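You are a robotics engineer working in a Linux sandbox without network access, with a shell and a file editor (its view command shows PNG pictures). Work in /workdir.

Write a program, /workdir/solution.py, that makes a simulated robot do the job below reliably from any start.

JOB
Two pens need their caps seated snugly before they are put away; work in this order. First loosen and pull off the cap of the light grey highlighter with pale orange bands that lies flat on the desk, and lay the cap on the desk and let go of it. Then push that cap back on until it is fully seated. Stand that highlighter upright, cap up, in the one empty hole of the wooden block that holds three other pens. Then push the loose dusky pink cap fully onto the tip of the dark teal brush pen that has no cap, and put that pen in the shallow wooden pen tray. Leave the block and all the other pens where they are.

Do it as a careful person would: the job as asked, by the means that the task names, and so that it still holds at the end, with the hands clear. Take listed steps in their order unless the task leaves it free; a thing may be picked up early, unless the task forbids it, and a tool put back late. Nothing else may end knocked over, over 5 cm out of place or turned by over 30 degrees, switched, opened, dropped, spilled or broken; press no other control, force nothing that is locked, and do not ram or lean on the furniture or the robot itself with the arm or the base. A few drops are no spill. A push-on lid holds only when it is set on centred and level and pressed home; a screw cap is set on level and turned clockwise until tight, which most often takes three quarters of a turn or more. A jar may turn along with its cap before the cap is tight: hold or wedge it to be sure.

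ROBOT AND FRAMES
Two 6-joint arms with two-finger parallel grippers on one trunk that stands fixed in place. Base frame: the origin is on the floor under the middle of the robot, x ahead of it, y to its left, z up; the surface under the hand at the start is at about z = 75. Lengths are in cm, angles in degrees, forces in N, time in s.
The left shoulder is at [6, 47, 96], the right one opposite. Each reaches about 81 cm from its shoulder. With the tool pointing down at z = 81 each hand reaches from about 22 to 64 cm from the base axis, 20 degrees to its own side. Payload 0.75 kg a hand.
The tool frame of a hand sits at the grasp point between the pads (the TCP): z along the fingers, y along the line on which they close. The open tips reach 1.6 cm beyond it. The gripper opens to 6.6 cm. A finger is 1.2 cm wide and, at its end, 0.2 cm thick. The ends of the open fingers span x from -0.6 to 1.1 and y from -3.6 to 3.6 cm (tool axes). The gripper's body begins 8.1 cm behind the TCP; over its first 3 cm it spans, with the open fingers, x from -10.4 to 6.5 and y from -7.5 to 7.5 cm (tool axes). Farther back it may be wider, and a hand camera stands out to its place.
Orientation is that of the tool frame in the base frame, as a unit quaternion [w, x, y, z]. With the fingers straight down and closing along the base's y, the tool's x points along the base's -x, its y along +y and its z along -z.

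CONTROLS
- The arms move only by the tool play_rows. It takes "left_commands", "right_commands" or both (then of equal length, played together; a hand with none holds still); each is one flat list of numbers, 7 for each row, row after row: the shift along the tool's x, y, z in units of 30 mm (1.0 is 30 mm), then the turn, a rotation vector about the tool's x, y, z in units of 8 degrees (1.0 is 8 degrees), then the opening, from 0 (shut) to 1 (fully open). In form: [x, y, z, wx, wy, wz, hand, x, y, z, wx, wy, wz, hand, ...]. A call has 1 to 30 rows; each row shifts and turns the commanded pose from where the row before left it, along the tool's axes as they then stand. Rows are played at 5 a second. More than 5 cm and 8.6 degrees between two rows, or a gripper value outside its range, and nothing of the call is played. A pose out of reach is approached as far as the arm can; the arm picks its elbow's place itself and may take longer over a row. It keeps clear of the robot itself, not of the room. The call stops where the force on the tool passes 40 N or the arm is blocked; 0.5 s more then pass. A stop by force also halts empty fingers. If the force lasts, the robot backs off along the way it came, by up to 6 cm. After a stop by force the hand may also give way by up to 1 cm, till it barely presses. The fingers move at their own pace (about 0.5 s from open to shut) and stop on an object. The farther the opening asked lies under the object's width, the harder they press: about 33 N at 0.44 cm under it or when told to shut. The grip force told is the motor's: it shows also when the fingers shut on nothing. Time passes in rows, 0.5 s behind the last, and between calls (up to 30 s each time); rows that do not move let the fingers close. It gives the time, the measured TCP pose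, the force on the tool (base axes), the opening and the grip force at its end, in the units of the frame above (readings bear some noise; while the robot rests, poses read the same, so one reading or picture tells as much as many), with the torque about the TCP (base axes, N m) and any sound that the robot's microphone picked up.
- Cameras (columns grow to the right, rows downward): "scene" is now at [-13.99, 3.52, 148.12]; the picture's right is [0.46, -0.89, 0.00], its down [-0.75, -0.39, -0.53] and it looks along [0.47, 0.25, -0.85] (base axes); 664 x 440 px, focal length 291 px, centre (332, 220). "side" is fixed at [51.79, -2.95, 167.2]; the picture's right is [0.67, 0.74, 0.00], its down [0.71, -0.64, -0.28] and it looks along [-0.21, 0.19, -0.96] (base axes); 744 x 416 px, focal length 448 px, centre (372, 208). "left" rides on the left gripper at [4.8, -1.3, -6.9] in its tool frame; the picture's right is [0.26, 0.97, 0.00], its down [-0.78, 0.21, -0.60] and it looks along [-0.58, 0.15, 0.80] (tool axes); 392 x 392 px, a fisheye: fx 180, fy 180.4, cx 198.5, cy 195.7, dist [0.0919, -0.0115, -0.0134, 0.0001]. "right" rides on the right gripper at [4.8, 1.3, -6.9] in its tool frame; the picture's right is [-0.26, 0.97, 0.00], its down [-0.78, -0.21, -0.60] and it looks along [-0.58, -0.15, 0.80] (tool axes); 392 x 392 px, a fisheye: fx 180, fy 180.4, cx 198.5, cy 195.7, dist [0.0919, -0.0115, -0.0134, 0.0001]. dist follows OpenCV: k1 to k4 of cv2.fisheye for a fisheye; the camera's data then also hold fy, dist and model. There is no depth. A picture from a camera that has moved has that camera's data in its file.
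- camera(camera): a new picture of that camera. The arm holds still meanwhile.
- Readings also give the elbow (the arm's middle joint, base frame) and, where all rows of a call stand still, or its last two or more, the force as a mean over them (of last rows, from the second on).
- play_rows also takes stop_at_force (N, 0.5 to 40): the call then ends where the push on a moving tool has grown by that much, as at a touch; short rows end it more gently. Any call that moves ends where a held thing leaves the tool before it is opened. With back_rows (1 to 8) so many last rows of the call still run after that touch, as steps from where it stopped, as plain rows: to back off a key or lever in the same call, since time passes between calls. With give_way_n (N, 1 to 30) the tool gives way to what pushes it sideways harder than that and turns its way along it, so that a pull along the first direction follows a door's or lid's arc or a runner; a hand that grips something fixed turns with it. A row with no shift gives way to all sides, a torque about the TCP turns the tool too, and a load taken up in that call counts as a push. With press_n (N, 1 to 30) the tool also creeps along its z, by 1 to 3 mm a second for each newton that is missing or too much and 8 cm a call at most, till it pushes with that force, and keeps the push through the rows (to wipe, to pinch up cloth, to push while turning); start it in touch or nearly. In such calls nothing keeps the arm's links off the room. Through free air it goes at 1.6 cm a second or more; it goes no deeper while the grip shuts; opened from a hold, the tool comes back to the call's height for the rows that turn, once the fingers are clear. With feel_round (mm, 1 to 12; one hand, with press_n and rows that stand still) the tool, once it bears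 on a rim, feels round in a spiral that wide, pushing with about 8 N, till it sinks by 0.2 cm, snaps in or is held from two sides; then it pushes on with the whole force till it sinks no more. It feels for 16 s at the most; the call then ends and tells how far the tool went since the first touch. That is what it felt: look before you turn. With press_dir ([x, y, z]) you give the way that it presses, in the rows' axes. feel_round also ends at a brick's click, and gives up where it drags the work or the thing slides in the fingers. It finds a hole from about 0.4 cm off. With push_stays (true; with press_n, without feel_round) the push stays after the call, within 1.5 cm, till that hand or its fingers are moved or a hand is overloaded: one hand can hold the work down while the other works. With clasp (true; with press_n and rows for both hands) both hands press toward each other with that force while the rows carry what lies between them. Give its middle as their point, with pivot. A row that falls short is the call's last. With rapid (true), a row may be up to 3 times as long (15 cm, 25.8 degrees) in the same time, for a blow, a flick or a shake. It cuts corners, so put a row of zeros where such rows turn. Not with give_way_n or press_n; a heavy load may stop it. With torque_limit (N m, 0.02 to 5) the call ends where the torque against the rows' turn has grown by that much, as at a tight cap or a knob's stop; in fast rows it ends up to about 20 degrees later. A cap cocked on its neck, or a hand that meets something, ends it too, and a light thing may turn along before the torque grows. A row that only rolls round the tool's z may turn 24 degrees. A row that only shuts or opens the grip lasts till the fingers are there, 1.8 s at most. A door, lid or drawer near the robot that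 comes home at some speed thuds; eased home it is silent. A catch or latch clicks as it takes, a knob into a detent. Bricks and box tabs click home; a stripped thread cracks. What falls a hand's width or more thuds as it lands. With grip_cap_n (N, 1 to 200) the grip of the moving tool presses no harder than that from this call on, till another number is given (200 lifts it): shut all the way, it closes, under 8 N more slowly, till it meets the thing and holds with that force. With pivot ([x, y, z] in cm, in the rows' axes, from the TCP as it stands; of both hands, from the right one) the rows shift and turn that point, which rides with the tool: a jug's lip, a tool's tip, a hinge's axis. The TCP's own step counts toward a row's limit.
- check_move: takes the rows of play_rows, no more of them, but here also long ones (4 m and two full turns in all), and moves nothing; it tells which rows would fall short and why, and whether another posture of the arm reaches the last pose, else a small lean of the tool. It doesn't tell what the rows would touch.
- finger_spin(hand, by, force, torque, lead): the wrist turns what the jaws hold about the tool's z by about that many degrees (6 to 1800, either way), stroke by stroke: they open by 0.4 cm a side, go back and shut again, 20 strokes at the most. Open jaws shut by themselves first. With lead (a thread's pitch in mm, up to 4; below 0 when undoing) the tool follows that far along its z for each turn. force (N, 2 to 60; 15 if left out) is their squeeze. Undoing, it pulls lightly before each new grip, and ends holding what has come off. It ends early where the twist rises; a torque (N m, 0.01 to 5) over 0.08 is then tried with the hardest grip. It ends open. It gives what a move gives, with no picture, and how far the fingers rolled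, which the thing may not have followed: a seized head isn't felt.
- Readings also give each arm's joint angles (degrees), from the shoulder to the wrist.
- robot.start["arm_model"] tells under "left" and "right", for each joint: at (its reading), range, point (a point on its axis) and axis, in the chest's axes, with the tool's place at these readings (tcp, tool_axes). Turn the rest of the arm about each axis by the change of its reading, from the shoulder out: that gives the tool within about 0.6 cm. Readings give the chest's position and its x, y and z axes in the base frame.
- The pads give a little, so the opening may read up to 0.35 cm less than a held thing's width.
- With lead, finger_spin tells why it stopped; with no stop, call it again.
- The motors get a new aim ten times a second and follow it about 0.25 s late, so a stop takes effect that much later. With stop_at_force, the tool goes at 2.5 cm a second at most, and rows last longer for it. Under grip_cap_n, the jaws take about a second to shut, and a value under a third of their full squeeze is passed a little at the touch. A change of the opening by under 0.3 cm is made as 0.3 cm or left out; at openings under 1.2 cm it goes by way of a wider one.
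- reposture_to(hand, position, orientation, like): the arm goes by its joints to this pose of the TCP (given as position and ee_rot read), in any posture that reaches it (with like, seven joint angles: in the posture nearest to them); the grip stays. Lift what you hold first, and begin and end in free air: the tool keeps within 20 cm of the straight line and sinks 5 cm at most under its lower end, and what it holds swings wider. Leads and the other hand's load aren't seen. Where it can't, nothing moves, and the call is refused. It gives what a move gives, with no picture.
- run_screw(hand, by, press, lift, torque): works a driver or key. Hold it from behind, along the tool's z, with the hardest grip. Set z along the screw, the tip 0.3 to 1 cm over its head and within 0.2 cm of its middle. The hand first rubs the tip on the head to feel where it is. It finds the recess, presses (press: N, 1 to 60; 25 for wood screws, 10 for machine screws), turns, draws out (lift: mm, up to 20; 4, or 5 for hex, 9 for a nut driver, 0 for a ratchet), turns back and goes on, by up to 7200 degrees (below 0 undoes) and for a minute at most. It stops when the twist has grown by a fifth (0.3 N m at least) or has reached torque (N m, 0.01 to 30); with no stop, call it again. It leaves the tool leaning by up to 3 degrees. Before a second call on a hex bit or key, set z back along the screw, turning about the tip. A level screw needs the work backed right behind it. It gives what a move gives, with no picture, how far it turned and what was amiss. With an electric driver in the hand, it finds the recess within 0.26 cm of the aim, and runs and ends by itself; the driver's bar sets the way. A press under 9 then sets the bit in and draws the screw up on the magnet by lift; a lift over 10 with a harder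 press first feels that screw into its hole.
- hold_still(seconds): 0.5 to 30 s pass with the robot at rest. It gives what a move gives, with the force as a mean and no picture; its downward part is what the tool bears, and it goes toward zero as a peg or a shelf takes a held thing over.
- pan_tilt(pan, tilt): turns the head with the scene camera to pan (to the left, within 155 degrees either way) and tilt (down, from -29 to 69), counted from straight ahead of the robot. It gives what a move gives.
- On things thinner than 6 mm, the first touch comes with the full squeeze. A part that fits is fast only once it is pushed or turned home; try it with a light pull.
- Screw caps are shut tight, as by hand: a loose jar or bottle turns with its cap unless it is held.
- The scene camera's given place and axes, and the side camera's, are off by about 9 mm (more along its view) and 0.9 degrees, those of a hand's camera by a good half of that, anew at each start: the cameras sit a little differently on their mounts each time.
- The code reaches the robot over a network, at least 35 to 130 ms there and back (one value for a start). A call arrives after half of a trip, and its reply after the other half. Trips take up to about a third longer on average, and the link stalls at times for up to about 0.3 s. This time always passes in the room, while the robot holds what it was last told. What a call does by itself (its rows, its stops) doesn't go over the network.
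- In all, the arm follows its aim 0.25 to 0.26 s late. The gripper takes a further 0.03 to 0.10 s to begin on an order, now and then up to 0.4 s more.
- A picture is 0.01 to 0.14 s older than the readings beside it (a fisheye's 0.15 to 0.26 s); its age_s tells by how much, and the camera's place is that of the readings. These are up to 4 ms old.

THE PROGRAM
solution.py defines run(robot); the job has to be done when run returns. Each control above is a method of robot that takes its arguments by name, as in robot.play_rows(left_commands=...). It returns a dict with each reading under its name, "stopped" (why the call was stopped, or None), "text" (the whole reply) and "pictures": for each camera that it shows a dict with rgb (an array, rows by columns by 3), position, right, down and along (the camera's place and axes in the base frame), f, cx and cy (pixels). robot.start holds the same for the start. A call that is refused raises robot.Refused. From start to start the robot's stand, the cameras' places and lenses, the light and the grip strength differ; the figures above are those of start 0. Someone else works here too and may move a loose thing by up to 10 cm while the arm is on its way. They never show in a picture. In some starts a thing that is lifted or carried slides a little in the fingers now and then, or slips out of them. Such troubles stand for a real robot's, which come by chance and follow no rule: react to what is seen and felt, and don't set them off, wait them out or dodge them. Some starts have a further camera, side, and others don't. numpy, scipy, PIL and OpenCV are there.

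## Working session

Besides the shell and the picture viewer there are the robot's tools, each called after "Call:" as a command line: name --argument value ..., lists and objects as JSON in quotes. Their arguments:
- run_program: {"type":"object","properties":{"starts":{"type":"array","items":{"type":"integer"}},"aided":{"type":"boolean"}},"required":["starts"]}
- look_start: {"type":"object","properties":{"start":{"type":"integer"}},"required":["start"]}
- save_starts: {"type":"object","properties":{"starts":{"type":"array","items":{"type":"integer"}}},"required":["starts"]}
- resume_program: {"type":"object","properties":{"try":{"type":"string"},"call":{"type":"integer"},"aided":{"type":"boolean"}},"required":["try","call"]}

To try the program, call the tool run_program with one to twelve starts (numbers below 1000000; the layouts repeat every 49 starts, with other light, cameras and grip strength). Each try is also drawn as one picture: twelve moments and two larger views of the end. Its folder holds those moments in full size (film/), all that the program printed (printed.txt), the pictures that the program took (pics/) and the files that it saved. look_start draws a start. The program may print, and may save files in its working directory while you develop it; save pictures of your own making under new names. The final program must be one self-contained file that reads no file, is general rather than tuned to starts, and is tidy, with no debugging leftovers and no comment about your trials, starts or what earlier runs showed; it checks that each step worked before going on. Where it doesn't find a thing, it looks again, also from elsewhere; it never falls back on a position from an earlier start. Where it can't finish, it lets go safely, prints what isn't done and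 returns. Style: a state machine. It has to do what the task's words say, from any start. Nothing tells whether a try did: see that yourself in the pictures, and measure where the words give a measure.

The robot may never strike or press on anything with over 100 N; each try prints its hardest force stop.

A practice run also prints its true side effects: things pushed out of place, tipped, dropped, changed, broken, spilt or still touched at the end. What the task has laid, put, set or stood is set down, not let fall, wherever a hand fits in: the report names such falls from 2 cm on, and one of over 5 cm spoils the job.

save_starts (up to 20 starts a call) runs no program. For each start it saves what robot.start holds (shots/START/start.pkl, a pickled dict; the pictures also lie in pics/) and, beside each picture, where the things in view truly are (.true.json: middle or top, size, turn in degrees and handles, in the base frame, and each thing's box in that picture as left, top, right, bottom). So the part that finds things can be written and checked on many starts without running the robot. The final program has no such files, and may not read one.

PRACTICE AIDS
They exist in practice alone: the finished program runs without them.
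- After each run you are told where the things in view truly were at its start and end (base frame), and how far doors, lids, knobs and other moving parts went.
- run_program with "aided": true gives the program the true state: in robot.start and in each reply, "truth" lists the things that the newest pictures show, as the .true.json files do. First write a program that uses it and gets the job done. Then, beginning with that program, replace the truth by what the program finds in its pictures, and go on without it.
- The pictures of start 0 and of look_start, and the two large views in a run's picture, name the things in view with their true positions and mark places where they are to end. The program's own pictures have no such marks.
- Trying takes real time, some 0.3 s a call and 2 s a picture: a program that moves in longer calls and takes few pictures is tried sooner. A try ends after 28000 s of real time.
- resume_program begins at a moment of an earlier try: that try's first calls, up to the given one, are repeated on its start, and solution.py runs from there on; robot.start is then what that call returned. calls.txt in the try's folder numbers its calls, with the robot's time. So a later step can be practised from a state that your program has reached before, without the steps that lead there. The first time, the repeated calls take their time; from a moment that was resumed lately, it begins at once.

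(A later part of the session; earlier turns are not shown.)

```bash
cd /workdir/dev; cat p_see.py p_shape.py
```

```text
# ---------------------------------------------------------------- seeing

def colour_features(rgb):
    """Logarithmic redness, blueness and brightness: their differences do not depend on the light."""
    r, g, b = np.moveaxis(np.log(np.asarray(rgb, np.float32) + 14), -1, 0)
    return np.stack([1.3 * (r - g), b - g, 0.13 * (r + g + b)], axis=-1)


def likeness(seen, expected):
    """From 0 to 1: whether a step in colour is of the expected kind and about as strong, or stronger."""
    size = (expected ** 2).sum(-1)
    along = (seen * expected).sum(-1) / size
    aside = (seen ** 2).sum(-1) - along ** 2 * size
    strength = np.clip(along, 0, 1)
    return np.maximum(1.15 * strength * (2 - strength) - 0.15, 0) * np.exp(-aside / (0.02 + 0.3 * size * strength))


class Body:
    """A pose that is to be estimated, in its parent's frame, and how far it may be off (cm and degrees)."""

    def __init__(self, pose, slack=(0,) * 6, parent=None):
        self.prior, self.pose, self.parent = pose, pose, parent
        self.slack = np.maximum(np.r_[slack[:3], rad(slack[3:])], 1e-4)

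    def place(self):
        return self.parent.place() * self.pose if self.parent else self.pose

    def line(self):
        return [self] + (self.parent.line() if self.parent else [])

    def offset(self):
        change = self.prior.inverse() * self.pose
        return np.r_[change.p, rotation_vector(change.R)]


class View:
    """One picture, with its lens and the body of its camera."""

    def __init__(self, picture, camera):
        self.camera, self.rgb = camera, picture["rgb"].astype(np.float32)
        self.focal = np.array([picture["f"], picture.get("fy", picture["f"])], np.float32)
        self.centre = np.array([picture["cx"], picture["cy"]], np.float32) - 0.5
        self.fisheye = picture.get("dist") if picture.get("model") == "fisheye" else None
        self.features = colour_features(cv2.GaussianBlur(self.rgb, (0, 0), 0.6))
        rows, columns = self.rgb.shape[:2]
        self.clear = np.zeros((rows, columns), np.float32)
        self.clear[2:-2, 2:-2] = 1
        if self.fisheye is not None:
            self.clear *= np.hypot(*(np.mgrid[:rows, :columns] - self.centre[::-1, None, None])) < 0.53 * rows

    def project(self, points):
        """Pixels of points in the camera's frame."""
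        flat, ahead = points[..., :2], points[..., 2:]
        if self.fisheye is None:
            return flat / np.maximum(ahead, 1e-3) * self.focal + self.centre
        off = np.sqrt((flat ** 2).sum(-1, keepdims=True)) + 1e-6
        angle = np.arctan2(off, ahead)
        square = np.minimum(angle * angle, 1.7)
        k1, k2, k3, k4 = self.fisheye
        bent = angle * (1 + square * (k1 + square * (k2 + square * (k3 + square * k4))))
        return flat * (bent / off) * self.focal + self.centre

    def pixels(self, points):
        return self.project(self.camera.place().local(points))

    @staticmethod
    def sample(image, pixels):
        """Values of an image at pixels that come as an array of three axes."""
        return cv2.remap(image, pixels.astype(np.float32), None, cv2.INTER_LINEAR)

    def hide(self, points):
        """Leaves out what lies behind the hull of some points."""
        hull = cv2.convexHull(np.round(np.clip(self.pixels(points), -2000, 2000)).astype(np.int32))
        cv2.fillConvexPoly(self.clear, hull, 0)

    def trace(self, shape, places, turns):
        """A shape's edge points at many poses: in its own frame, as pixels, their outward normals, probe depths."""
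        camera = self.camera.place()
        places, turns = camera.local(places).astype(np.float32), (camera.R.T @ turns).astype(np.float32)
        own, tangents = shape.edges(-np.einsum("ki,kij->kj", places, turns))
        points = own @ turns.transpose(0, 2, 1) + places[:, None]
        pixels = self.project(points)
        along = self.project(points + 0.05 * tangents @ turns.transpose(0, 2, 1)) - pixels
        along /= np.hypot(along[..., :1], along[..., 1:]) + 1e-6
        depths = shape.depth * self.focal[0] / np.linalg.norm(points, axis=-1)
        return own, pixels, along[..., ::-1] * np.float32([1, -1]), np.maximum(depths, 1.2 * shape.depth / 0.25)

    def agreement(self, shape, places, turns):
        """For many poses, how well each edge point shows, and whether it is in sight."""
        _, pixels, normals, depths = self.trace(shape, places, turns)
        inner, outer = pixels - normals * depths[..., None], pixels + normals * np.maximum(depths, 1.8)[..., None]
        clear = self.sample(self.clear, inner) * self.sample(self.clear, outer)
        step = self.sample(self.features, inner) - self.sample(self.features, outer)
        return likeness(step, shape.contrast) * clear, clear

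    def score(self, shape, places, turns):
        """For many poses, the share of a shape's outline that shows."""
        scores, worth = [], np.maximum(shape.weight, 0)
        for k in range(0, len(places), 1000):
            good, clear = self.agreement(shape, places[k:k + 1000], turns[k:k + 1000])
            scores.append(good @ shape.weight / (0.75 * clear @ worth + 0.25 * worth.sum()))
        return np.concatenate(scores)

    def rate(self, shape, pose):
        return float(self.score(shape, pose.p[None], pose.R[None])[0])

    def climb(self, shape, pose, slack, pull=0.012, seeds=2000):
        """The best match of a shape about a pose that may be off by some slack (cm and degrees): score, pose."""
        chance, slack = np.random.default_rng(0), Body(pose, slack).slack
        pivot = pose.point(shape.centre)

        def placed(offsets):
            turns = pose.R @ Rotation.from_rotvec(offsets[:, 3:]).as_matrix()
            return pivot + offsets[:, :3] @ pose.R.T - turns @ shape.centre, turns

        def rated(offsets):
            return self.score(shape, *placed(offsets)) - pull * ((offsets / slack) ** 2).sum(1)

        best = np.vstack([np.zeros(6), chance.normal(size=(seeds, 6)) * slack])
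        best = best[np.argsort(-rated(best))[:seeds // 80 + 4]]
        stride = np.minimum(slack, [1.5, 0.4, 0.6, 0.05, 0.08, 0.08])
        for size in np.geomspace(1.0, 0.08, 12):
            shape_of = (len(best), 14, 6)
            tried = best[:, None] + chance.normal(size=shape_of) * chance.uniform(size=shape_of) * stride * size
            tried[:, 0] = best
            scores = rated(tried.reshape(-1, 6)).reshape(len(best), -1)
            best, scores = tried[np.arange(len(best)), scores.argmax(1)], scores.max(1)
        places, turns = placed(best[[scores.argmax()]])
        return self.rate(shape, Pose(places[0], turns[0])), Pose(places[0], turns[0])


class Sight:
    """A shape, as it shows in a view."""

    def __init__(self, view, shape, body):
        self.view, self.shape, self.body = view, shape, body
        self.targets = self.normals = self.weights = None

    def outline(self, pose):
        own, *rest = (part[0] for part in self.view.trace(self.shape, pose.p[None], pose.R[None]))
        return pose.point(own), *rest

    def measure(self, pose, reach):
        """Finds the shape's edges within so many pixels of where they would be at a pose."""
        view, (_, pixels, normals, depths) = self.view, self.outline(pose)
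        offsets = np.arange(-reach, reach + 0.1, 0.5)
        line = pixels + normals * offsets[:, None, None]
        span = normals * np.clip(depths, 1.2, 2.5)[:, None]
        step = view.sample(view.features, line - span) - view.sample(view.features, line + span)
        clear = view.sample(view.clear, line - span) * view.sample(view.clear, line + span)
        good = likeness(step, self.shape.contrast) * clear
        best = np.argmax(good * np.exp(-0.5 * (offsets[:, None] / reach) ** 2), axis=0)
        fine = offsets[best, None] + np.arange(-2.0, 2.1, 0.5)
        profile = view.sample(view.rgb, pixels[:, None] + normals[:, None] * fine[..., None])
        fall = (np.diff(profile, axis=1) * (profile[:, -1:] - profile[:, :1])).sum(-1)
        fall = np.maximum(fall - 0.3 * fall.max(axis=1, keepdims=True), 0) + 1e-6
        found = (fall * (fine[:, 1:] - 0.25)).sum(1) / fall.sum(1)
        self.targets, self.normals = pixels + normals * found[:, None], normals
        self.weights = good[best, np.arange(len(best))] ** 2 * self.shape.weight

    def linearised(self, bodies):
        """How far the outline misses its edges, and how that changes as the bodies move."""
        points, pixels = self.outline(self.body.place())[:2]
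        nudged = self.view.pixels(points + 0.01 * np.eye(3)[:, None]) - self.view.pixels(points)
        slope = (nudged * self.normals).sum(-1).T / 0.01
        rows = np.zeros((len(points), len(bodies), 6))
        for sign, line in ((1, self.body.line()), (-1, self.view.camera.line())):
            for link in line:
                place = link.place()
                rows[:, bodies.index(link)] += sign * np.hstack(
                    [slope @ place.R, np.cross(points - place.p, slope) @ place.R])
        return rows.reshape(len(points), -1), ((self.targets - pixels) * self.normals).sum(1), self.weights


def fit(sights):
    """Moves the bodies until the outlines lie on the edges that were found for them."""
    bodies = list(dict.fromkeys(body for sight in sights for body in sight.body.line() + sight.view.camera.line()))
    stiffness = np.concatenate([body.slack for body in bodies]) ** -2.0
    for scales in ((50, 20, 6, 3, 2, 1.5), (2, 1), (1.5, 0.8), (1, 0.7)):
        for scale in scales:
            J, errors, weights = (np.concatenate(part) for part in zip(*(sight.linearised(bodies) for sight in sights)))
            weights = weights / (1 + (errors / scale) ** 2) ** 2
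            offsets = np.concatenate([body.offset() for body in bodies])
            step = np.linalg.solve(J.T @ (J * weights[:, None]) + np.diag(stiffness),
                                   J.T @ (weights * errors) - stiffness * offsets)
            for body, change in zip(bodies, step.reshape(-1, 6)):
                body.pose = body.pose * Pose(change[:3], rotation(change[3:]))
        for sight in sights:
            sight.measure(sight.body.place(), 2.0)


# ---------------------------------------------------------------- what the things look like

# Colours, as steps in colour_features from that of the desk.
WOOD, PALE, SHADE = (0, 0, 0), (-0.06, 0.1, 0.04), (0, -0.01, -0.12)
HOLLOW, BLACK = (0.06, -0.1, -0.22), (-0.25, 0.3, -0.4)
GREY, ORANGE, SLATE, STEEL = (-0.3, 0.4, 0.1), (0.03, 0.13, 0.08), (-0.32, 0.36, -0.11), (-0.3, 0.32, 0.1)
TEAL, PINK, NIB, DARK = (-0.58, 0.43, -0.17), (0.14, 0.25, -0.1), (0.02, 0.07, -0.2), (0, 0.08, -0.24)


class Outline:
    """Straight edges (start, end, step in colour, probe depth); seen from outside, they run clockwise."""

    def __init__(self, edges, spacing):
        rows = []
        for start, end, contrast, depth in edges:
            start, end = np.array(start, float), np.array(end, float)
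            count = max(round(norm(end - start) / (spacing * depth)), 2)
            rows += [(start + (end - start) * (k + 0.5) / count, unit(end - start), contrast, depth)
                     for k in range(count)]
        self.points, self.tangents, self.contrast, self.depth = (np.array(part, np.float32) for part in zip(*rows))
        self.weight, self.centre = np.ones(len(rows), np.float32), self.points.mean(axis=0)

    def edges(self, eyes):
        size = (len(eyes), *self.points.shape)
        return np.broadcast_to(self.points, size), np.broadcast_to(self.tangents, size)


def rectangle(middle, half, contrast, depth):
    corners = np.array([(1, 1, 0), (1, -1, 0), (-1, -1, 0), (-1, 1, 0)]) * [*half, 0] + middle
    return [(corners[k - 1], corners[k], contrast, depth) for k in range(4)]


class Group:
    """Several shapes as one: (shape, pose, weight)."""

    def __init__(self, parts):
        self.parts, self.centre = parts, parts[0][0].centre
        self.contrast = np.concatenate([shape.contrast for shape, _, _ in parts])
        self.depth = np.concatenate([shape.depth for shape, _, _ in parts])
        self.weight = np.concatenate([shape.weight * weight for shape, _, weight in parts])

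    def edges(self, eyes):
        found = [(pose, *shape.edges(pose.local(eyes))) for shape, pose, _ in self.parts]
        return (np.hstack([pose.point(points) for pose, points, _ in found]).astype(np.float32),
                np.hstack([tangents @ pose.R.T for pose, _, tangents in found]).astype(np.float32))


class Rod:
    """A round thing along x, made of pieces (from x, to x, radius there, radius here, colour).

    A pen has its origin at its shoulder and a cap at its mouth, so that both have one pose when the cap is seated.
    behind and before are the colours beyond its two ends, None for an end that does not show. Where it lies alone,
    sides that run on beyond its ends count against it.
    """

    def __init__(self, pieces, behind=WOOD, before=WOOD, alone=False):
        self.pieces, self.back, self.front = pieces, pieces[0][0], pieces[-1][1]
        self.centre, self.radius = EX * (self.back + self.front) / 2, max(piece[2] for piece in pieces)
        rows = []  # x, radius, angle from the eye, slope, facing (0 side, 1 ring, 2 end), contrast, depth, weight
        for k, (start, end, first, last, colour) in enumerate(pieces):
            count = max(round((end - start) / (0.35 if end > -4 else 0.6)), 1)
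            for share in (np.arange(count) + 0.5) / count:
                radius = first + share * (last - first)
                rows += [(start + share * (end - start), radius, side * 90, (last - first) / (end - start), 0,
                          colour, min(0.6 * radius, 0.25), 1.0) for side in (1, -1)]
            beyond = pieces[k + 1][4] if k + 1 < len(pieces) else before or colour
            depth = min(0.25, 0.45 * min(piece[1] - piece[0] for piece in pieces[k:k + 2]))
            rows += [(end, last, turn, 0, 2 if beyond is WOOD else 1, np.subtract(colour, beyond), depth, 2.0)
                     for turn in (-25, 25)]
        rows += [(self.back, pieces[0][2], turn, 0, -2 if behind is WOOD else -1,
                  np.subtract(pieces[0][4], behind or pieces[0][4]), 0.25, 2.0) for turn in (-25, 25)]
        if alone:
            rows += [(end + way * beyond, self.radius, side * 90, 0, 0, piece[4], 0.25, -3.0)
                     for end, way, piece in ((self.back, -1, pieces[0]), (self.front, 1, pieces[-1]))
                     for beyond, side in product((0.9, 1.3, 1.7, 2.1), (1, -1))]
        self.x, self.r, turn, self.slope, self.facing, self.contrast, self.depth, self.weight = (
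            np.array(part, np.float32) for part in zip(*(row for row in rows if norm(row[5]) > 0.2)))
        self.turn = rad(turn)

    def edges(self, eyes):
        ring = self.facing != 0
        far = np.hypot(eyes[:, 1], eyes[:, 2])[:, None]
        end_on = (np.abs(self.facing) == 2) & ((eyes[:, :1] - self.x) * self.facing > 0)
        turn = np.where(ring, self.turn + np.pi * end_on, self.turn * (1 - np.minimum(self.r / far, 0.5) / 1.57))
        turn = (turn + np.arctan2(eyes[:, 2], eyes[:, 1])[:, None]).astype(np.float32)
        cos, sin, zero = np.cos(turn), np.sin(turn), np.zeros_like(turn)
        around = np.stack([zero, -sin, cos], -1) * (np.sign(self.facing) * (1 - 2 * end_on))[..., None]
        lengthwise = np.stack([zero + 1, self.slope * cos, self.slope * sin], -1) * -np.sign(self.turn)[:, None]
        return (np.stack([self.x + zero, self.r * cos, self.r * sin], -1),
                np.where(ring[:, None], around, lengthwise).astype(np.float32))


FINGER_EDGE = np.array([(1.46, 1.56, -1.5), (0.83, 0.26, 1.6), (0.83, 0, 1.6), (-0.13, 0, 1.6), (-1.98, 0.51, -3.5)])
FINGER_HULL = np.vstack([FINGER_EDGE, [(1.46, 0.31, -1.5), (1.9, 0.7, -4.5), (2.0, 3.6, -3.2), (-3.5, 1.0, -8),
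                                       (-3.5, 4.0, -8)]])


def fingertips(width):
    """The silhouette of both fingertips in the tool's frame."""
    edges = []
    for sign in (1, -1):
        corners = (FINGER_EDGE + [0, width / 2, 0]) * [1, sign, 1]
        edges += [(*corners[first:first + 2][::-sign], BLACK, 0.12) for first in (0, 2, 3)]
    return Outline(edges, 2.5)


MARKER_BARREL = [(-10.0, -9.4, 0.48, 0.54, GREY), (-9.4, -2.75, 0.54, 0.55, GREY), (-2.75, -2.13, 0.55, 0.55, ORANGE),
                 (-2.13, -1.81, 0.55, 0.55, GREY), (-1.81, -1.19, 0.55, 0.55, ORANGE), (-1.19, -0.87, 0.55, 0.55, GREY),
                 (-0.87, -0.25, 0.55, 0.55, ORANGE), (-0.25, 0.0, 0.55, 0.55, GREY)]
MARKER_TIP = [(0.0, 0.9, 0.44, 0.42, GREY), (0.9, 1.75, 0.42, 0.27, GREY), (1.75, 2.35, 0.18, 0.18, ORANGE)]
MARKER_CAP = [(0.0, 2.75, 0.55, 0.55, SLATE), (2.75, 3.13, 0.55, 0.55, STEEL), (3.13, 3.6, 0.55, 0.53, SLATE)]
BRUSH_BARREL = [(-14.05, -8.0, 0.38, 0.5, TEAL), (-8.0, 0.0, 0.5, 0.5, TEAL)]
BRUSH_TIP = [(0.0, 1.3, 0.42, 0.42, TEAL), (1.3, 2.7, 0.42, 0.22, TEAL), (2.7, 3.85, 0.2, 0.05, NIB)]
BRUSH_CAP = [(0.0, 1.6, 0.64, 0.64, TEAL), (1.6, 4.8, 0.64, 0.64, PINK)]

BLOCK_HALF, HOLE_DEPTH, PENS_ABOVE = np.array([5.6, 2.3, 2.9]), 5.4, 8.2
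HOLES = np.array([-3.9, -1.3, 1.3, 3.9])
TRAY_HALF, TRAY_FLOOR, TRAY_RIM = np.array([9.9, 12.0]), 0.5, 1.6


def block_shape(empty):
    """The block's top with one hole empty, and pens in the others. Its origin is the middle of the top."""
    pen = Rod([(0.4, PENS_ABOVE, 0.52, 0.55, DARK)])
    hole = Outline(rectangle(EX * empty, (0.7, 0.7), HOLLOW, 0.15), 1.5)
    return Group([(Outline(rectangle(np.zeros(3), BLOCK_HALF[:2], PALE, 0.25), 2.5), HERE, 1.0), (hole, HERE, 1.5)]
                 + [(pen, Pose(EX * x, turning(EX, UP)), 0.4) for x in HOLES if x != empty])


def rim_shape(start, end, spacing):
    """The tray's rim, from where to where across it. Its origin is the middle of the rim."""
    edges = []
    for half, contrast in ((TRAY_HALF + 0.5, PALE), (TRAY_HALF, SHADE)):
        low, high = max(start, -half[1]), min(end, half[1])
        part = rectangle(EY * (low + high) / 2, (half[0], (high - low) / 2), contrast, 0.15)
        edges += [edge for edge in part if edge[0][1] != edge[1][1] or abs(edge[0][1]) > half[1] - 0.01]
    return Outline(edges, spacing)


WHOLE_RIM = rim_shape(-np.inf, np.inf, 8.0)


def tray_shape(lane):
    """The tray's rim, of which the part around the free lane of its floor counts most."""
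    shape = Group([(WHOLE_RIM, HERE, 1.0), (rim_shape(*(lane + [-1.5, 1.5]), 4.0), HERE, 1.0)])
    shape.centre = EY * lane.mean()
    return shape
```

```bash
cd /workdir/dev; cat p_find.py
```

```text
# ---------------------------------------------------------------- the things and where they are

# Where along a thing it may be pinched, which of its ends is on the camera's side, and how the hand may lean.
Grasp = namedtuple("Grasp", "places facing leans", defaults=[(28, 20, 10)])


class Cap:
    """A loose thing. It lies at a pose on the desk, or has a hold in a hand."""

    def __init__(self, name, pieces, colour, grasp):
        self.name, self.pieces, self.colour, self.grasp = name, pieces, colour, grasp
        self.forms = {False: (Rod(pieces), Rod(pieces, alone=True))}  # by "capped": its shape, and what tells it apart
        self.capped, self.in_doubt = False, False
        self.pose = self.hold = self.first_hold = None
        self.last_place, self.wrong_places = None, []

    @property
    def shape(self):
        return self.forms[self.capped][0]

    @property
    def middle(self):
        return self.pose.point(self.shape.centre)

    def balls(self, pose):
        along = np.linspace(self.shape.back, self.shape.front, 9)
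        return np.c_[pose.point(np.outer(along, EX)), np.full(9, self.shape.radius)]

    def unlikely(self, place):
        """What speaks against the thing's lying at a place, in points of a score."""
        far = 0.0 if self.last_place is None else min(norm((place - self.last_place)[:2]), 30)
        return 0.004 * far + 0.2 * sum(norm(place - wrong) < 3.5 for wrong in self.wrong_places)


class Pen(Cap):
    def __init__(self, name, barrel, tip, cap, colour, grasp):
        super().__init__(name, barrel, colour, grasp)
        self.cap, self.tip, self.tip_length = cap, tip, tip[-1][1]
        self.forms = {capped: (Rod(barrel + front), Rod([p for p in barrel if p[0] > -3] + front, behind=None))
                      for capped, front in ((False, tip), (True, cap.pieces))}

    def with_cap_at(self, gap):
        """What shows of the pen and of its cap while the cap's mouth is so far from the shoulder."""
        if gap > self.tip_length:
            return self.forms[False][0], self.cap.shape
        pieces = self.pieces + [piece for piece in self.tip if piece[1] < gap + 0.3]
        return Rod(pieces, before=None), Rod(self.cap.pieces, behind=WOOD if gap > self.tip[-1][0] else pieces[-1][4])

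    def above_hole(self, depth):
        """What shows of the pen while its foot is so deep in a hole."""
        start = self.shape.back + max(depth, 0)
        pieces = [(max(p[0], start), *p[1:]) for p in self.shape.pieces if p[1] > start + 0.2]
        return Rod(pieces, behind=WOOD if depth < 0 else None)


class Holder:
    """The block or the tray."""

    def __init__(self, name):
        self.name, self.known = name, False
        self.pose = self.shape = None


CELL = 1 / 3
DESK_CELLS = np.moveaxis(np.mgrid[18:70:CELL, -47:47:CELL], 0, -1)


class TopView:
    """The desk as from straight above, at some height over it, with colours as steps from that of the wood."""

    def __init__(self, view, above):
        self.places = np.dstack([DESK_CELLS, np.full(DESK_CELLS.shape[:2], DESK + above)])
        pixels = view.pixels(self.places)
        features, self.clear = view.sample(view.features, pixels), view.sample(view.clear, pixels) > 0.9
        seen = features[self.clear]
        usual = np.median(seen[seen[:, 1] <= np.median(seen[:, 1])], axis=0)
        wooden = self.clear & (np.linalg.norm(features - usual, axis=-1) < 0.3)
        share = ndimage.gaussian_filter(wooden * 1.0, 4 / CELL)[..., None]
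        wood = ndimage.gaussian_filter(features * wooden[..., None], (4 / CELL, 4 / CELL, 0))
        self.steps = features - (wood + 0.02 * usual) / (share + 0.02)

    def streaks(self, colour):
        """The cells that show a narrow thing of a colour."""
        strength = self.steps @ unit(colour)
        ridge = ndimage.gaussian_filter(strength, 0.7) - ndimage.gaussian_filter(strength, 2.5)
        return self.clear & (likeness(self.steps, np.array(colour)) > 0.3) & (ridge > 0.1 * norm(colour))

    def bare(self):
        return self.clear & (np.linalg.norm(ndimage.gaussian_filter(self.steps, (1, 1, 0)), axis=-1) < 0.22)


def search(view, shape, anchor, places, count):
    """The best level poses of a shape that put its anchor point near one of the places: (score, pose)."""
    if not len(places):
        return []
    places = places[::1 + len(places) // 1000]
    turns = np.array([rotation(UP * angle) for angle in rad(np.arange(0, 360, 6.0))])
    origins, turns = (places[:, None] - turns @ anchor).reshape(-1, 3), np.tile(turns, (len(places), 1, 1))
    scores, middles, found = view.score(shape, origins, turns), origins + turns @ shape.centre, []
    for _ in range(count):
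        k = scores.argmax()
        found.append(view.climb(shape, Pose(origins[k], turns[k]), (0.8, 0.4, 0, 0, 0, 4), pull=0.003, seeds=200))
        scores[(np.linalg.norm(middles - middles[k], axis=1) < 3) & (turns[:, :, 0] @ turns[k, :, 0] > 0.9)] = -1
    return found


def best_of(matches):
    return max(matches, key=lambda match: match[0], default=(-np.inf, None))


def inside(points, pose, half):
    """Whether points lie over a rectangle."""
    return (np.abs(pose.local(points)[..., :2]) < half[:2]).all(-1)


class Desk:
    """What is known about the desk."""

    def __init__(self):
        marker_cap = Cap("highlighter's cap", MARKER_CAP, SLATE, Grasp((2.1,), -1))
        brush_cap = Cap("pink cap", BRUSH_CAP, PINK, Grasp((2.8,), -1))
        self.marker = Pen("highlighter", MARKER_BARREL, MARKER_TIP, marker_cap, GREY, Grasp((-3.5, -4.2, -5.0), 1))
        self.brush = Pen("brush pen", BRUSH_BARREL, BRUSH_TIP, brush_cap, TEAL, Grasp((-2.2, -1.6, -3.2), 1))
        self.marker.capped = True
        self.block, self.tray = Holder("block"), Holder("tray")
        self.hole = None  # where along the block its empty hole is
        self.lane = None  # from where to where across the tray its floor is free
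        self.bare = None  # the cells where nothing lies

    def things(self):
        return [self.marker, self.marker.cap, self.brush, self.brush.cap]

    def boxes(self, filled=False):
        """The obstacles, with the block's hole empty or filled: {name: (pose, half size)}."""
        if self.block.pose is None or self.tray.pose is None:
            return {"unseen": (level((50, 0, DESK), 0), np.array([28, 60, 16.0]))}
        block, pens = self.block.pose, HOLES if filled else HOLES[HOLES != self.hole]
        return {"block": (block.shifted(-BLOCK_HALF[2] * UP), BLOCK_HALF),
                "pens": (slid(block, (pens[0] + pens[-1]) / 2).shifted(UP * PENS_ABOVE / 2),
                         np.array([(pens[-1] - pens[0]) / 2 + 0.7, 0.9, PENS_ABOVE / 2])),
                "tray": (self.tray.pose.shifted(-UP * TRAY_RIM / 2), np.r_[TRAY_HALF + 0.5, TRAY_RIM / 2])}

    def find_holders(self, view):
        """Looks for the block and the tray unless they are known, and tells whether both are."""
        if not self.block.known:
            self.find_block(view)
        if not self.tray.known:
            self.find_tray(view)
        return self.block.known and self.tray.known

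    def find_block(self, view):
        top = TopView(view, 2 * BLOCK_HALF[2] + 4)
        places, matches = top.places[top.streaks(DARK)], []
        for _, pose in search(view, block_shape(HOLES[0]), np.array([HOLES[-1], 0, 4]), places, 5):
            matches += [(*view.climb(block_shape(hole), slid(pose, shift), (0.4, 0.5, 0, 0, 0, 6), 0.003, 200), hole)
                        for hole, shift in product(HOLES, (0, -2.6))]
        for _, pose, _ in sorted(matches, key=lambda match: match[0])[-1:]:
            matches += [(*view.climb(block_shape(hole), pose, (1.5, 1.0, 0, 0, 0, 15), 0.001, 4000), hole)
                        for hole in HOLES]
        score, *found = best_of(matches)
        if score > 0.5:
            self.block.pose, self.hole = found
            self.block.shape, self.block.known = block_shape(self.hole), True

    def find_tray(self, view):
        """Finds the tray and, where it is not as it was seen before, the free lane of its floor."""
        top = TopView(view, TRAY_RIM)
        pens = top.places.reshape(-1, 3)[ndimage.gaussian_filter(top.streaks(TEAL) * 1.0, 4 / CELL).argmax()]
        places = top.places[::2, ::2].reshape(-1, 3)
        places = places[np.linalg.norm(places - pens, axis=1) < 9]
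        score, seen = best_of(view.climb(WHOLE_RIM, pose, (1.0, 1.0, 1.5, 0, 0, 2), 0.001)
                              for _, pose in search(view, WHOLE_RIM, np.zeros(3), places, 8))
        if score < 0.52:
            return
        ray = seen.p - view.camera.place().p
        pose, self.tray.known = seen.shifted(ray * (DESK + TRAY_RIM - seen.p[2]) / ray[2]), True
        if self.tray.pose and norm(pose.p - self.tray.pose.p) < 3:
            return
        floor = pose.local(top.places[inside(top.places, pose, TRAY_HALF - [4, 1.5]) & ~top.bare()])[:, 1]
        counts, steps = np.histogram(floor, np.arange(-TRAY_HALF[1], TRAY_HALF[1] + 0.1, 0.5))
        taken = np.r_[-TRAY_HALF[1], steps[:-1][counts > 2 / CELL ** 2] + 0.25, TRAY_HALF[1]]
        widest = np.diff(taken).argmax()
        self.lane = taken[widest:widest + 2]
        self.tray.pose, self.tray.shape = pose, tray_shape(self.lane)

    def with_other_pens(self, places, margin):
        """Whether places are in the block or, within a margin, in the filled part of the tray."""
        across_tray = self.tray.pose.local(places)[..., 1]
        in_lane = (across_tray > self.lane[0] + margin) & (across_tray < self.lane[1] - margin)
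        return (inside(places, self.block.pose, BLOCK_HALF)
                | inside(places, self.tray.pose, TRAY_HALF + margin) & ~in_lane)

    def find(self, thing, view, near=None):
        """Looks for a thing, anywhere or only near a place, and notes where it most likely lies."""
        shape, margin = thing.shape, 0.6 if near is None else 3.0
        top = TopView(view, shape.radius)
        places = top.places[top.streaks(thing.colour)]
        places = places[~self.with_other_pens(places, margin)]
        if near is not None:
            places = places[np.linalg.norm(places - near, axis=1) < 14]
        alone = Rod(shape.pieces, alone=True)
        _, pose = best_of((view.rate(alone, pose) - thing.unlikely(pose.point(shape.centre)), pose)
                          for score, pose in search(view, shape, shape.centre, places, 24)
                          if score > 0.33 and not self.with_other_pens(pose.point(shape.centre), margin))
        thing.pose = pose or thing.pose
        return pose is not None

    def mouth(self):
        return self.block.pose.point(self.hole * EX)

    def marker_at_hole(self):
        """Whether the highlighter was last had over the hole."""
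        return self.marker.last_place is not None and norm((self.marker.last_place - self.mouth())[:2]) < 3

    def clearance(self):
        """A function that tells how far points on the desk are from everything else."""
        places = np.dstack([DESK_CELLS, np.full(DESK_CELLS.shape[:2], DESK)])
        free = (self.bare & ~inside(places, self.tray.pose, TRAY_HALF + 0.5)
                & ~inside(places, self.block.pose, BLOCK_HALF + 3))
        for thing in self.things():
            for ball in thing.balls(thing.pose) if thing.pose else []:
                free &= np.linalg.norm(places - ball[:3], axis=-1) > 1.5
        distance = ndimage.distance_transform_edt(np.pad(free, 1))[1:-1, 1:-1] * CELL
        return lambda points: ndimage.map_coordinates(distance, (points[:, :2] - DESK_CELLS[0, 0]).T / CELL, order=1)
```

```bash
cd /workdir/dev; cat p_work.py
```

```text
# ---------------------------------------------------------------- looking with the hands

HAND_SLACK, HOLD_SLACK = (0.8, 0.8, 0.8, 3, 3, 3), (0.4, 0.08, 0.15, 0, 3, 1.2)
FAR, NEAR, IN_HAND = (1.8, 1.8, 1.2, 0, 4, 5), (0.7, 0.6, 0.6, 0, 3, 3), (0.9, 0.08, 0.2, 0, 5, 1.2)
SURE = 0.6  # the share of its outline that a thing has to show before it is picked up


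class Look:
    """Pictures from hand cameras, and the hands and their loads as bodies that the pictures place."""

    def __init__(self, rig, *arms):
        self.hands = {arm: Body(arm.hand, HAND_SLACK) for arm in arms}
        self.views, self.loads, self.sights = {}, {}, []
        for arm in arms:
            picture = rig.robot.camera(camera=arm.side)["pictures"][arm.side]
            self.views[arm] = View(picture, Body(arm.mount, parent=self.hands[arm]))
            for sign in (1, -1):
                self.views[arm].hide(arm.hand.point((FINGER_HULL + EY * arm.width / 2) * [1, sign, 1]))
            if arm.load:
                self.loads[arm] = self.held(arm.load, self.hands[arm])

    @staticmethod
    def held(thing, hand):
        """A held thing as a body. It may slide in the fingers, but tends to keep the angle at which it was taken."""
        grip = Body(slid(thing.first_hold, thing.first_hold.local(PINCH)[0]), HOLD_SLACK, hand)
        pinched = thing.hold.local(PINCH)[0]
        grip.pose = slid(thing.hold, pinched)
        return Body(slid(HERE, -pinched), parent=grip)

    def add(self, arm, shape, body, seen):
        """Fits all bodies anew, with a shape that shows in one hand's picture as if it were at a pose."""
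        sight = Sight(self.views[arm], shape, body)
        sight.measure(seen, 2.5)
        self.sights.append(sight)
        fit(self.sights)

    def see(self, arm, shape, body, slack, least=0.0, name=None):
        """Looks for a shape about its body, and adds it if it shows so well. One with a name has to."""
        score, seen = self.views[arm].climb(shape, body.place(), slack)
        if score >= least:
            self.add(arm, shape, body, seen)
        elif name:
            raise Trouble(f"the {name} does not show where it should be")
        return score >= least

    def see_holder(self, arm, holder, body, slack, least=0.3):
        holder.known = False
        holder.known = self.see(arm, holder.shape, body, slack, least, holder.name)

    def see_load(self, arm, shape=None):
        return self.see(arm, shape or arm.load.shape, self.loads[arm], IN_HAND, 0.25, arm.load.name)

    def keep(self):
        """Takes over what the pictures have shown of the hands and their holds."""
        for arm, hand in self.hands.items():
            arm.bias = arm.pose.inverse() * hand.pose
            if arm.load:
                arm.load.hold = upright(hand.pose.inverse() * self.loads[arm].place(), -UP)


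def calibrate(arm, sightings):
    """Finds how a hand's camera sits on its mount from the fingertips in its pictures: (picture, opening)."""
    slack = (0.5, 0.5, 0.5, 0.3, 0.3, 0.3)
    tool = Body(HERE, slack)
    sights = [Sight(View(picture, Body(arm.mount)), fingertips(width), tool) for picture, width in sightings]
    for sight in sights:
        sight.measure(sight.view.climb(sight.shape, HERE, slack)[1], 2.5)
    fit(sights)
    arm.mount = tool.pose.inverse() * arm.mount


# ---------------------------------------------------------------- picking up and laying down

def hold_for(place, facing, lean):
    """The pose of a rod in a hand that pinches it at a place along it."""
    axes = grasp_frame(facing * EX, -UP, lean)
    return Pose(place * EX - axes @ PINCH, axes).inverse()


def centred(hold, depth=None):
    """A hold as the shut fingers leave it: midway between them, and maybe at a depth beyond PINCH."""
    pinched = hold.local(PINCH)[0]
    axis = unit(hold.R[:, 0] * [1, 0, 1])
    middle = hold.point(pinched * EX) * [1, 0, 1]
    pose = upright(Pose(middle, np.column_stack([axis, EY, np.cross(axis, EY)])), -UP)
    return slid(pose if depth is None else Pose(PINCH - depth * pose.R[:, 2], pose.R), -pinched)


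Pick = namedtuple("Pick", "ease arm hold roll")


class Hands:
    """Picks things up from the desk and lays them down."""

    def __init__(self, rig, desk):
        self.rig, self.desk = rig, desk
        self.chance, self.failures = np.random.default_rng(0), 0

    def whim(self):
        """A little chance in the choice among good ways, so that a step that has failed is tried another way."""
        return 3.0 * min(self.failures, 2) * self.chance.uniform()

    def ease(self, arm, goal, width=None):
        """How well an arm can take a pose: the degrees left to its limits, less where it comes near something."""
        q = arm.chain.posture(goal)
        if q is None:
            return -90.0
        room = self.rig.room(arm.balls(q, width, loaded=False), but="tray")
        return min(arm.chain.margin(q), 20.0) - 15 * max(0.0, 1.2 - room)

    def plan_pick(self, arm, pose, grasp):
        """The easiest way to pinch a rod that lies at a pose."""
        best = Pick(-np.inf, arm, None, 0)
        for (rank, place), lean, roll in product(enumerate(grasp.places), grasp.leans, (0, 10, -10, 18, -18)):
            cost = 2.0 * rank + 0.25 * (28 - lean) + 0.35 * abs(roll) + self.whim()
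            if 20 - cost > best.ease:
                hold, rod = hold_for(place, grasp.facing, lean), rolled(upright(pose, UP), roll)
                ease = min(self.ease(arm, rod.shifted(above * rod.R[:, 2]) * hold.inverse(), width)
                           for above, width in ((0, 2.4), (8, 5.5)))
                worth = min(ease, 8) + 0.2 * ease + 8 - cost
                if ease > 4 and worth > best.ease:
                    best = Pick(worth, arm, hold, roll)
        return best

    @staticmethod
    def match(view, thing):
        """The best match of a thing about its pose, either way round: score, capped, pose as thought, pose as seen."""
        matches = []
        for capped, turned in product(thing.forms if thing.in_doubt else [thing.capped], (False, True)):
            shape, mark = thing.forms[capped]
            thought = thing.pose.turned(rotation(UP * np.pi * turned), thing.middle)
            score, seen = view.climb(shape, thought, FAR)
            matches.append(((score + view.rate(mark, seen)) / 2 - 0.03 * turned, capped, thought, seen))
        return best_of(matches)

    def recognise(self, arm, thing):
        """From above a thing: checks that it is the right one, and finds how it lies."""
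        look = Look(self.rig, arm)
        view = look.views[arm]
        score, capped, thought, seen = self.match(view, thing)
        if score < SURE:
            thing.in_doubt = True
            score, capped, thought, seen = self.match(view, thing)
        if score < SURE:
            thing.wrong_places.append(thing.middle)
            if self.desk.find(thing, view, thing.middle):
                score, capped, thought, seen = self.match(view, thing)
        if score < SURE:
            raise Trouble(f"the {thing.name} does not lie where it was seen")
        thing.capped, thing.in_doubt, thing.wrong_places = capped, False, []
        body = Body(thought, (1.0, 1.0, 0.03, 0, 0.5, 4))
        look.add(arm, thing.shape, body, seen)
        look.keep()
        thing.pose = body.pose
        thing.last_place = thing.middle

    def over(self, thing, pick, above):
        rod = rolled(upright(thing.pose, UP), pick.roll)
        return rod.shifted(above * rod.R[:, 2]) * pick.hold.inverse()

    def hover(self, thing, pick):
        """Goes over a thing and looks. Tells whether it is as it was thought to be."""
        arm, goal, capped = pick.arm, self.over(thing, pick, 8), thing.capped
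        self.rig.grip(arm, 5.5)
        self.rig.travel(arm, goal, self.over(thing, pick, 0))
        self.recognise(arm, thing)
        far, turn = goal.gap(self.over(thing, pick, 8))
        in_reach = arm.chain.margin(arm.chain.posture(self.over(thing, pick, 0) * arm.bias.inverse())) > 3.5
        return far < 3 and turn < 12 and in_reach and capped == thing.capped

    def pinch(self, thing, pick):
        """Comes down on a thing by sight, shuts the fingers with their tips on the desk and lifts it."""
        rig, arm = self.rig, pick.arm
        for above, width in ((3.5, 4.5), (1.3, 2.8)):
            rig.grip(arm, width)
            rig.move({arm: self.over(thing, pick, above)}, 0.25, 2)
            look, body = Look(rig, arm), Body(thing.pose, (0.3, 0.3, 0.03, 0, 0.5, 2))
            look.see(arm, thing.shape, body, NEAR, 0.45, thing.name)
            look.keep()
            thing.pose = body.pose
        rig.move({arm: self.over(thing, pick, 1.0)}, 0.15, 2)
        rig.move({arm: self.over(thing, pick, -0.1)}, free=False)
        rig.play({arm: [arm.rest(arm.q, -8 * UP)] * 2})
        rig.grip(arm, 0)
        thing.hold = thing.first_hold = centred(arm.hand.inverse() * thing.pose, 0.1)
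        thing.pose = None
        if not arm.pinches:
            raise Trouble(f"the fingers missed the {thing.name}")
        arm.load = thing
        rig.move({arm: arm.hand.shifted(4.5 * UP)}, free=False)
        look = Look(rig, arm)
        look.see_load(arm)
        look.keep()

    def any_pick(self, thing):
        """The easiest way for any empty hand to pinch a thing anywhere."""
        shape = thing.shape
        places = shape.centre[0] + np.array([0, -0.25, 0.25, -0.45, 0.45]) * (shape.front - shape.back - 2)
        pick = best_of(self.plan_pick(arm, thing.pose, Grasp(places, facing))
                       for arm in self.rig.arms if not arm.load for facing in (1, -1))
        if pick[0] == -np.inf:
            thing.wrong_places.append(thing.middle)
            raise Trouble(f"the {thing.name} is out of reach")
        return pick

    def bring_in_reach(self, arm, thing, grasp):
        """Where an arm cannot pinch a thing as it lies, any hand lays it elsewhere."""
        if thing.pose is None:
            raise Trouble(f"the {thing.name} has yet to be found")
        for _ in range(4):
            if self.plan_pick(arm, thing.pose, grasp).hold:
                return
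            pick = self.any_pick(thing)
            if self.hover(thing, pick):
                self.pinch(thing, pick)
                self.lay(pick.arm, (arm, grasp))
        raise Trouble(f"the {thing.name} cannot be brought in reach")

    def take(self, arm, thing, grasp=None):
        grasp = grasp or thing.grasp
        for _ in range(4):
            if arm.load is not thing:
                self.bring_in_reach(arm, thing, grasp)
                pick = self.plan_pick(arm, thing.pose, grasp)
                if self.hover(thing, pick):
                    self.pinch(thing, pick)
        if arm.load is not thing:
            raise Trouble(f"the {thing.name} is not as it was seen")

    @staticmethod
    def lose(arm):
        """Notes that an arm's load has left the fingers."""
        thing, arm.load = arm.load, None
        thing.last_place, thing.in_doubt = (arm.hand * thing.hold).point(thing.shape.centre), True

    def free_place(self, arm, then):
        """A pose on the open desk for an arm's load, from which (arm, grasp) can take it again."""
        thing, other = arm.load, self.rig.other(arm)
        clearance, others, now = self.desk.clearance(), other.balls(other.q), (arm.hand * thing.hold).p
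        options = []
        for x, y, turn in product(range(26, 50, 3), range(-30, 50, 3), range(0, 360, 30)):
            pose = slid(level((x, y, DESK + thing.shape.radius), turn), -thing.shape.centre[0])
            room = clearance(thing.balls(pose)).min()
            if room > 3:
                options.append((2 * min(room, 7) - 0.15 * norm(pose.p - now) + self.whim(), pose))
        best = (-np.inf, None)
        for worth, pose in sorted(options, key=lambda option: -option[0]):
            if worth + 20 < best[0] + 4:
                break
            goal = pose * thing.hold.inverse()
            ease = self.ease(arm, goal)
            if ease < 2 or worth + ease < best[0]:
                continue
            crowded = ball_gap(arm.balls(arm.chain.posture(goal)), others) < 3
            worth += min(ease, self.plan_pick(then[0], pose, then[1]).ease) - 4 * crowded
            best = best_of([best, (worth, pose)])
        if best[1] is None:
            raise Trouble(f"there is no place for the {thing.name}")
        return best[1]

    def lay(self, arm, then=None):
        """Lays an arm's load on the open desk."""
        thing = arm.load
        pose = self.free_place(arm, then or (arm, Grasp((thing.hold.local(PINCH)[0],), np.sign(thing.hold.R[0, 0]))))
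        self.rig.travel(arm, pose.shifted(3.5 * UP) * thing.hold.inverse(), pose * thing.hold.inverse())
        self.set_down(arm, pose)
        self.recognise(arm, thing)

    def lay_here(self, arm):
        """Lays an arm's load on whatever is under it."""
        thing = arm.load
        now = arm.hand * thing.hold
        pose = level(np.r_[now.p[:2], DESK + thing.shape.radius], np.degrees(np.arctan2(now.R[1, 0], now.R[0, 0])))
        self.rig.move({arm: Pose(now.p, pose.R) * thing.hold.inverse()}, free=False)
        self.set_down(arm, pose)

    def set_down(self, arm, pose):
        self.lower(arm, pose)
        self.release(arm, pose)

    def lower(self, arm, pose):
        """Lowers an arm's load till it rests near a pose. Tells how far above that pose the fingers hold it."""
        goal = pose * arm.load.hold.inverse()
        if not self.rig.touch_down(arm, goal, 3.5):
            raise Trouble(f"nothing bears the {arm.load.name}")
        return arm.hand.point(PINCH)[2] - goal.point(PINCH)[2]

    def release(self, arm, pose):
        """Lets go of a load that rests near a pose, and rises."""
        thing = arm.load
        lying = arm.hand * thing.hold
        arm.bias = arm.pose.inverse() * arm.hand.shifted(UP * (pose.p[2] - lying.point(thing.shape.centre)[2]))
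        thing.pose, arm.load = Pose(np.r_[lying.p[:2], pose.p[2]], pose.R), None
        self.rig.grip(arm, arm.width + 1.2)
        self.rig.move({arm: arm.hand.shifted(3 * UP)}, free=False)
        self.rig.grip(arm, 5.5)
        self.rig.move({arm: arm.hand.shifted(3 * UP)})
```

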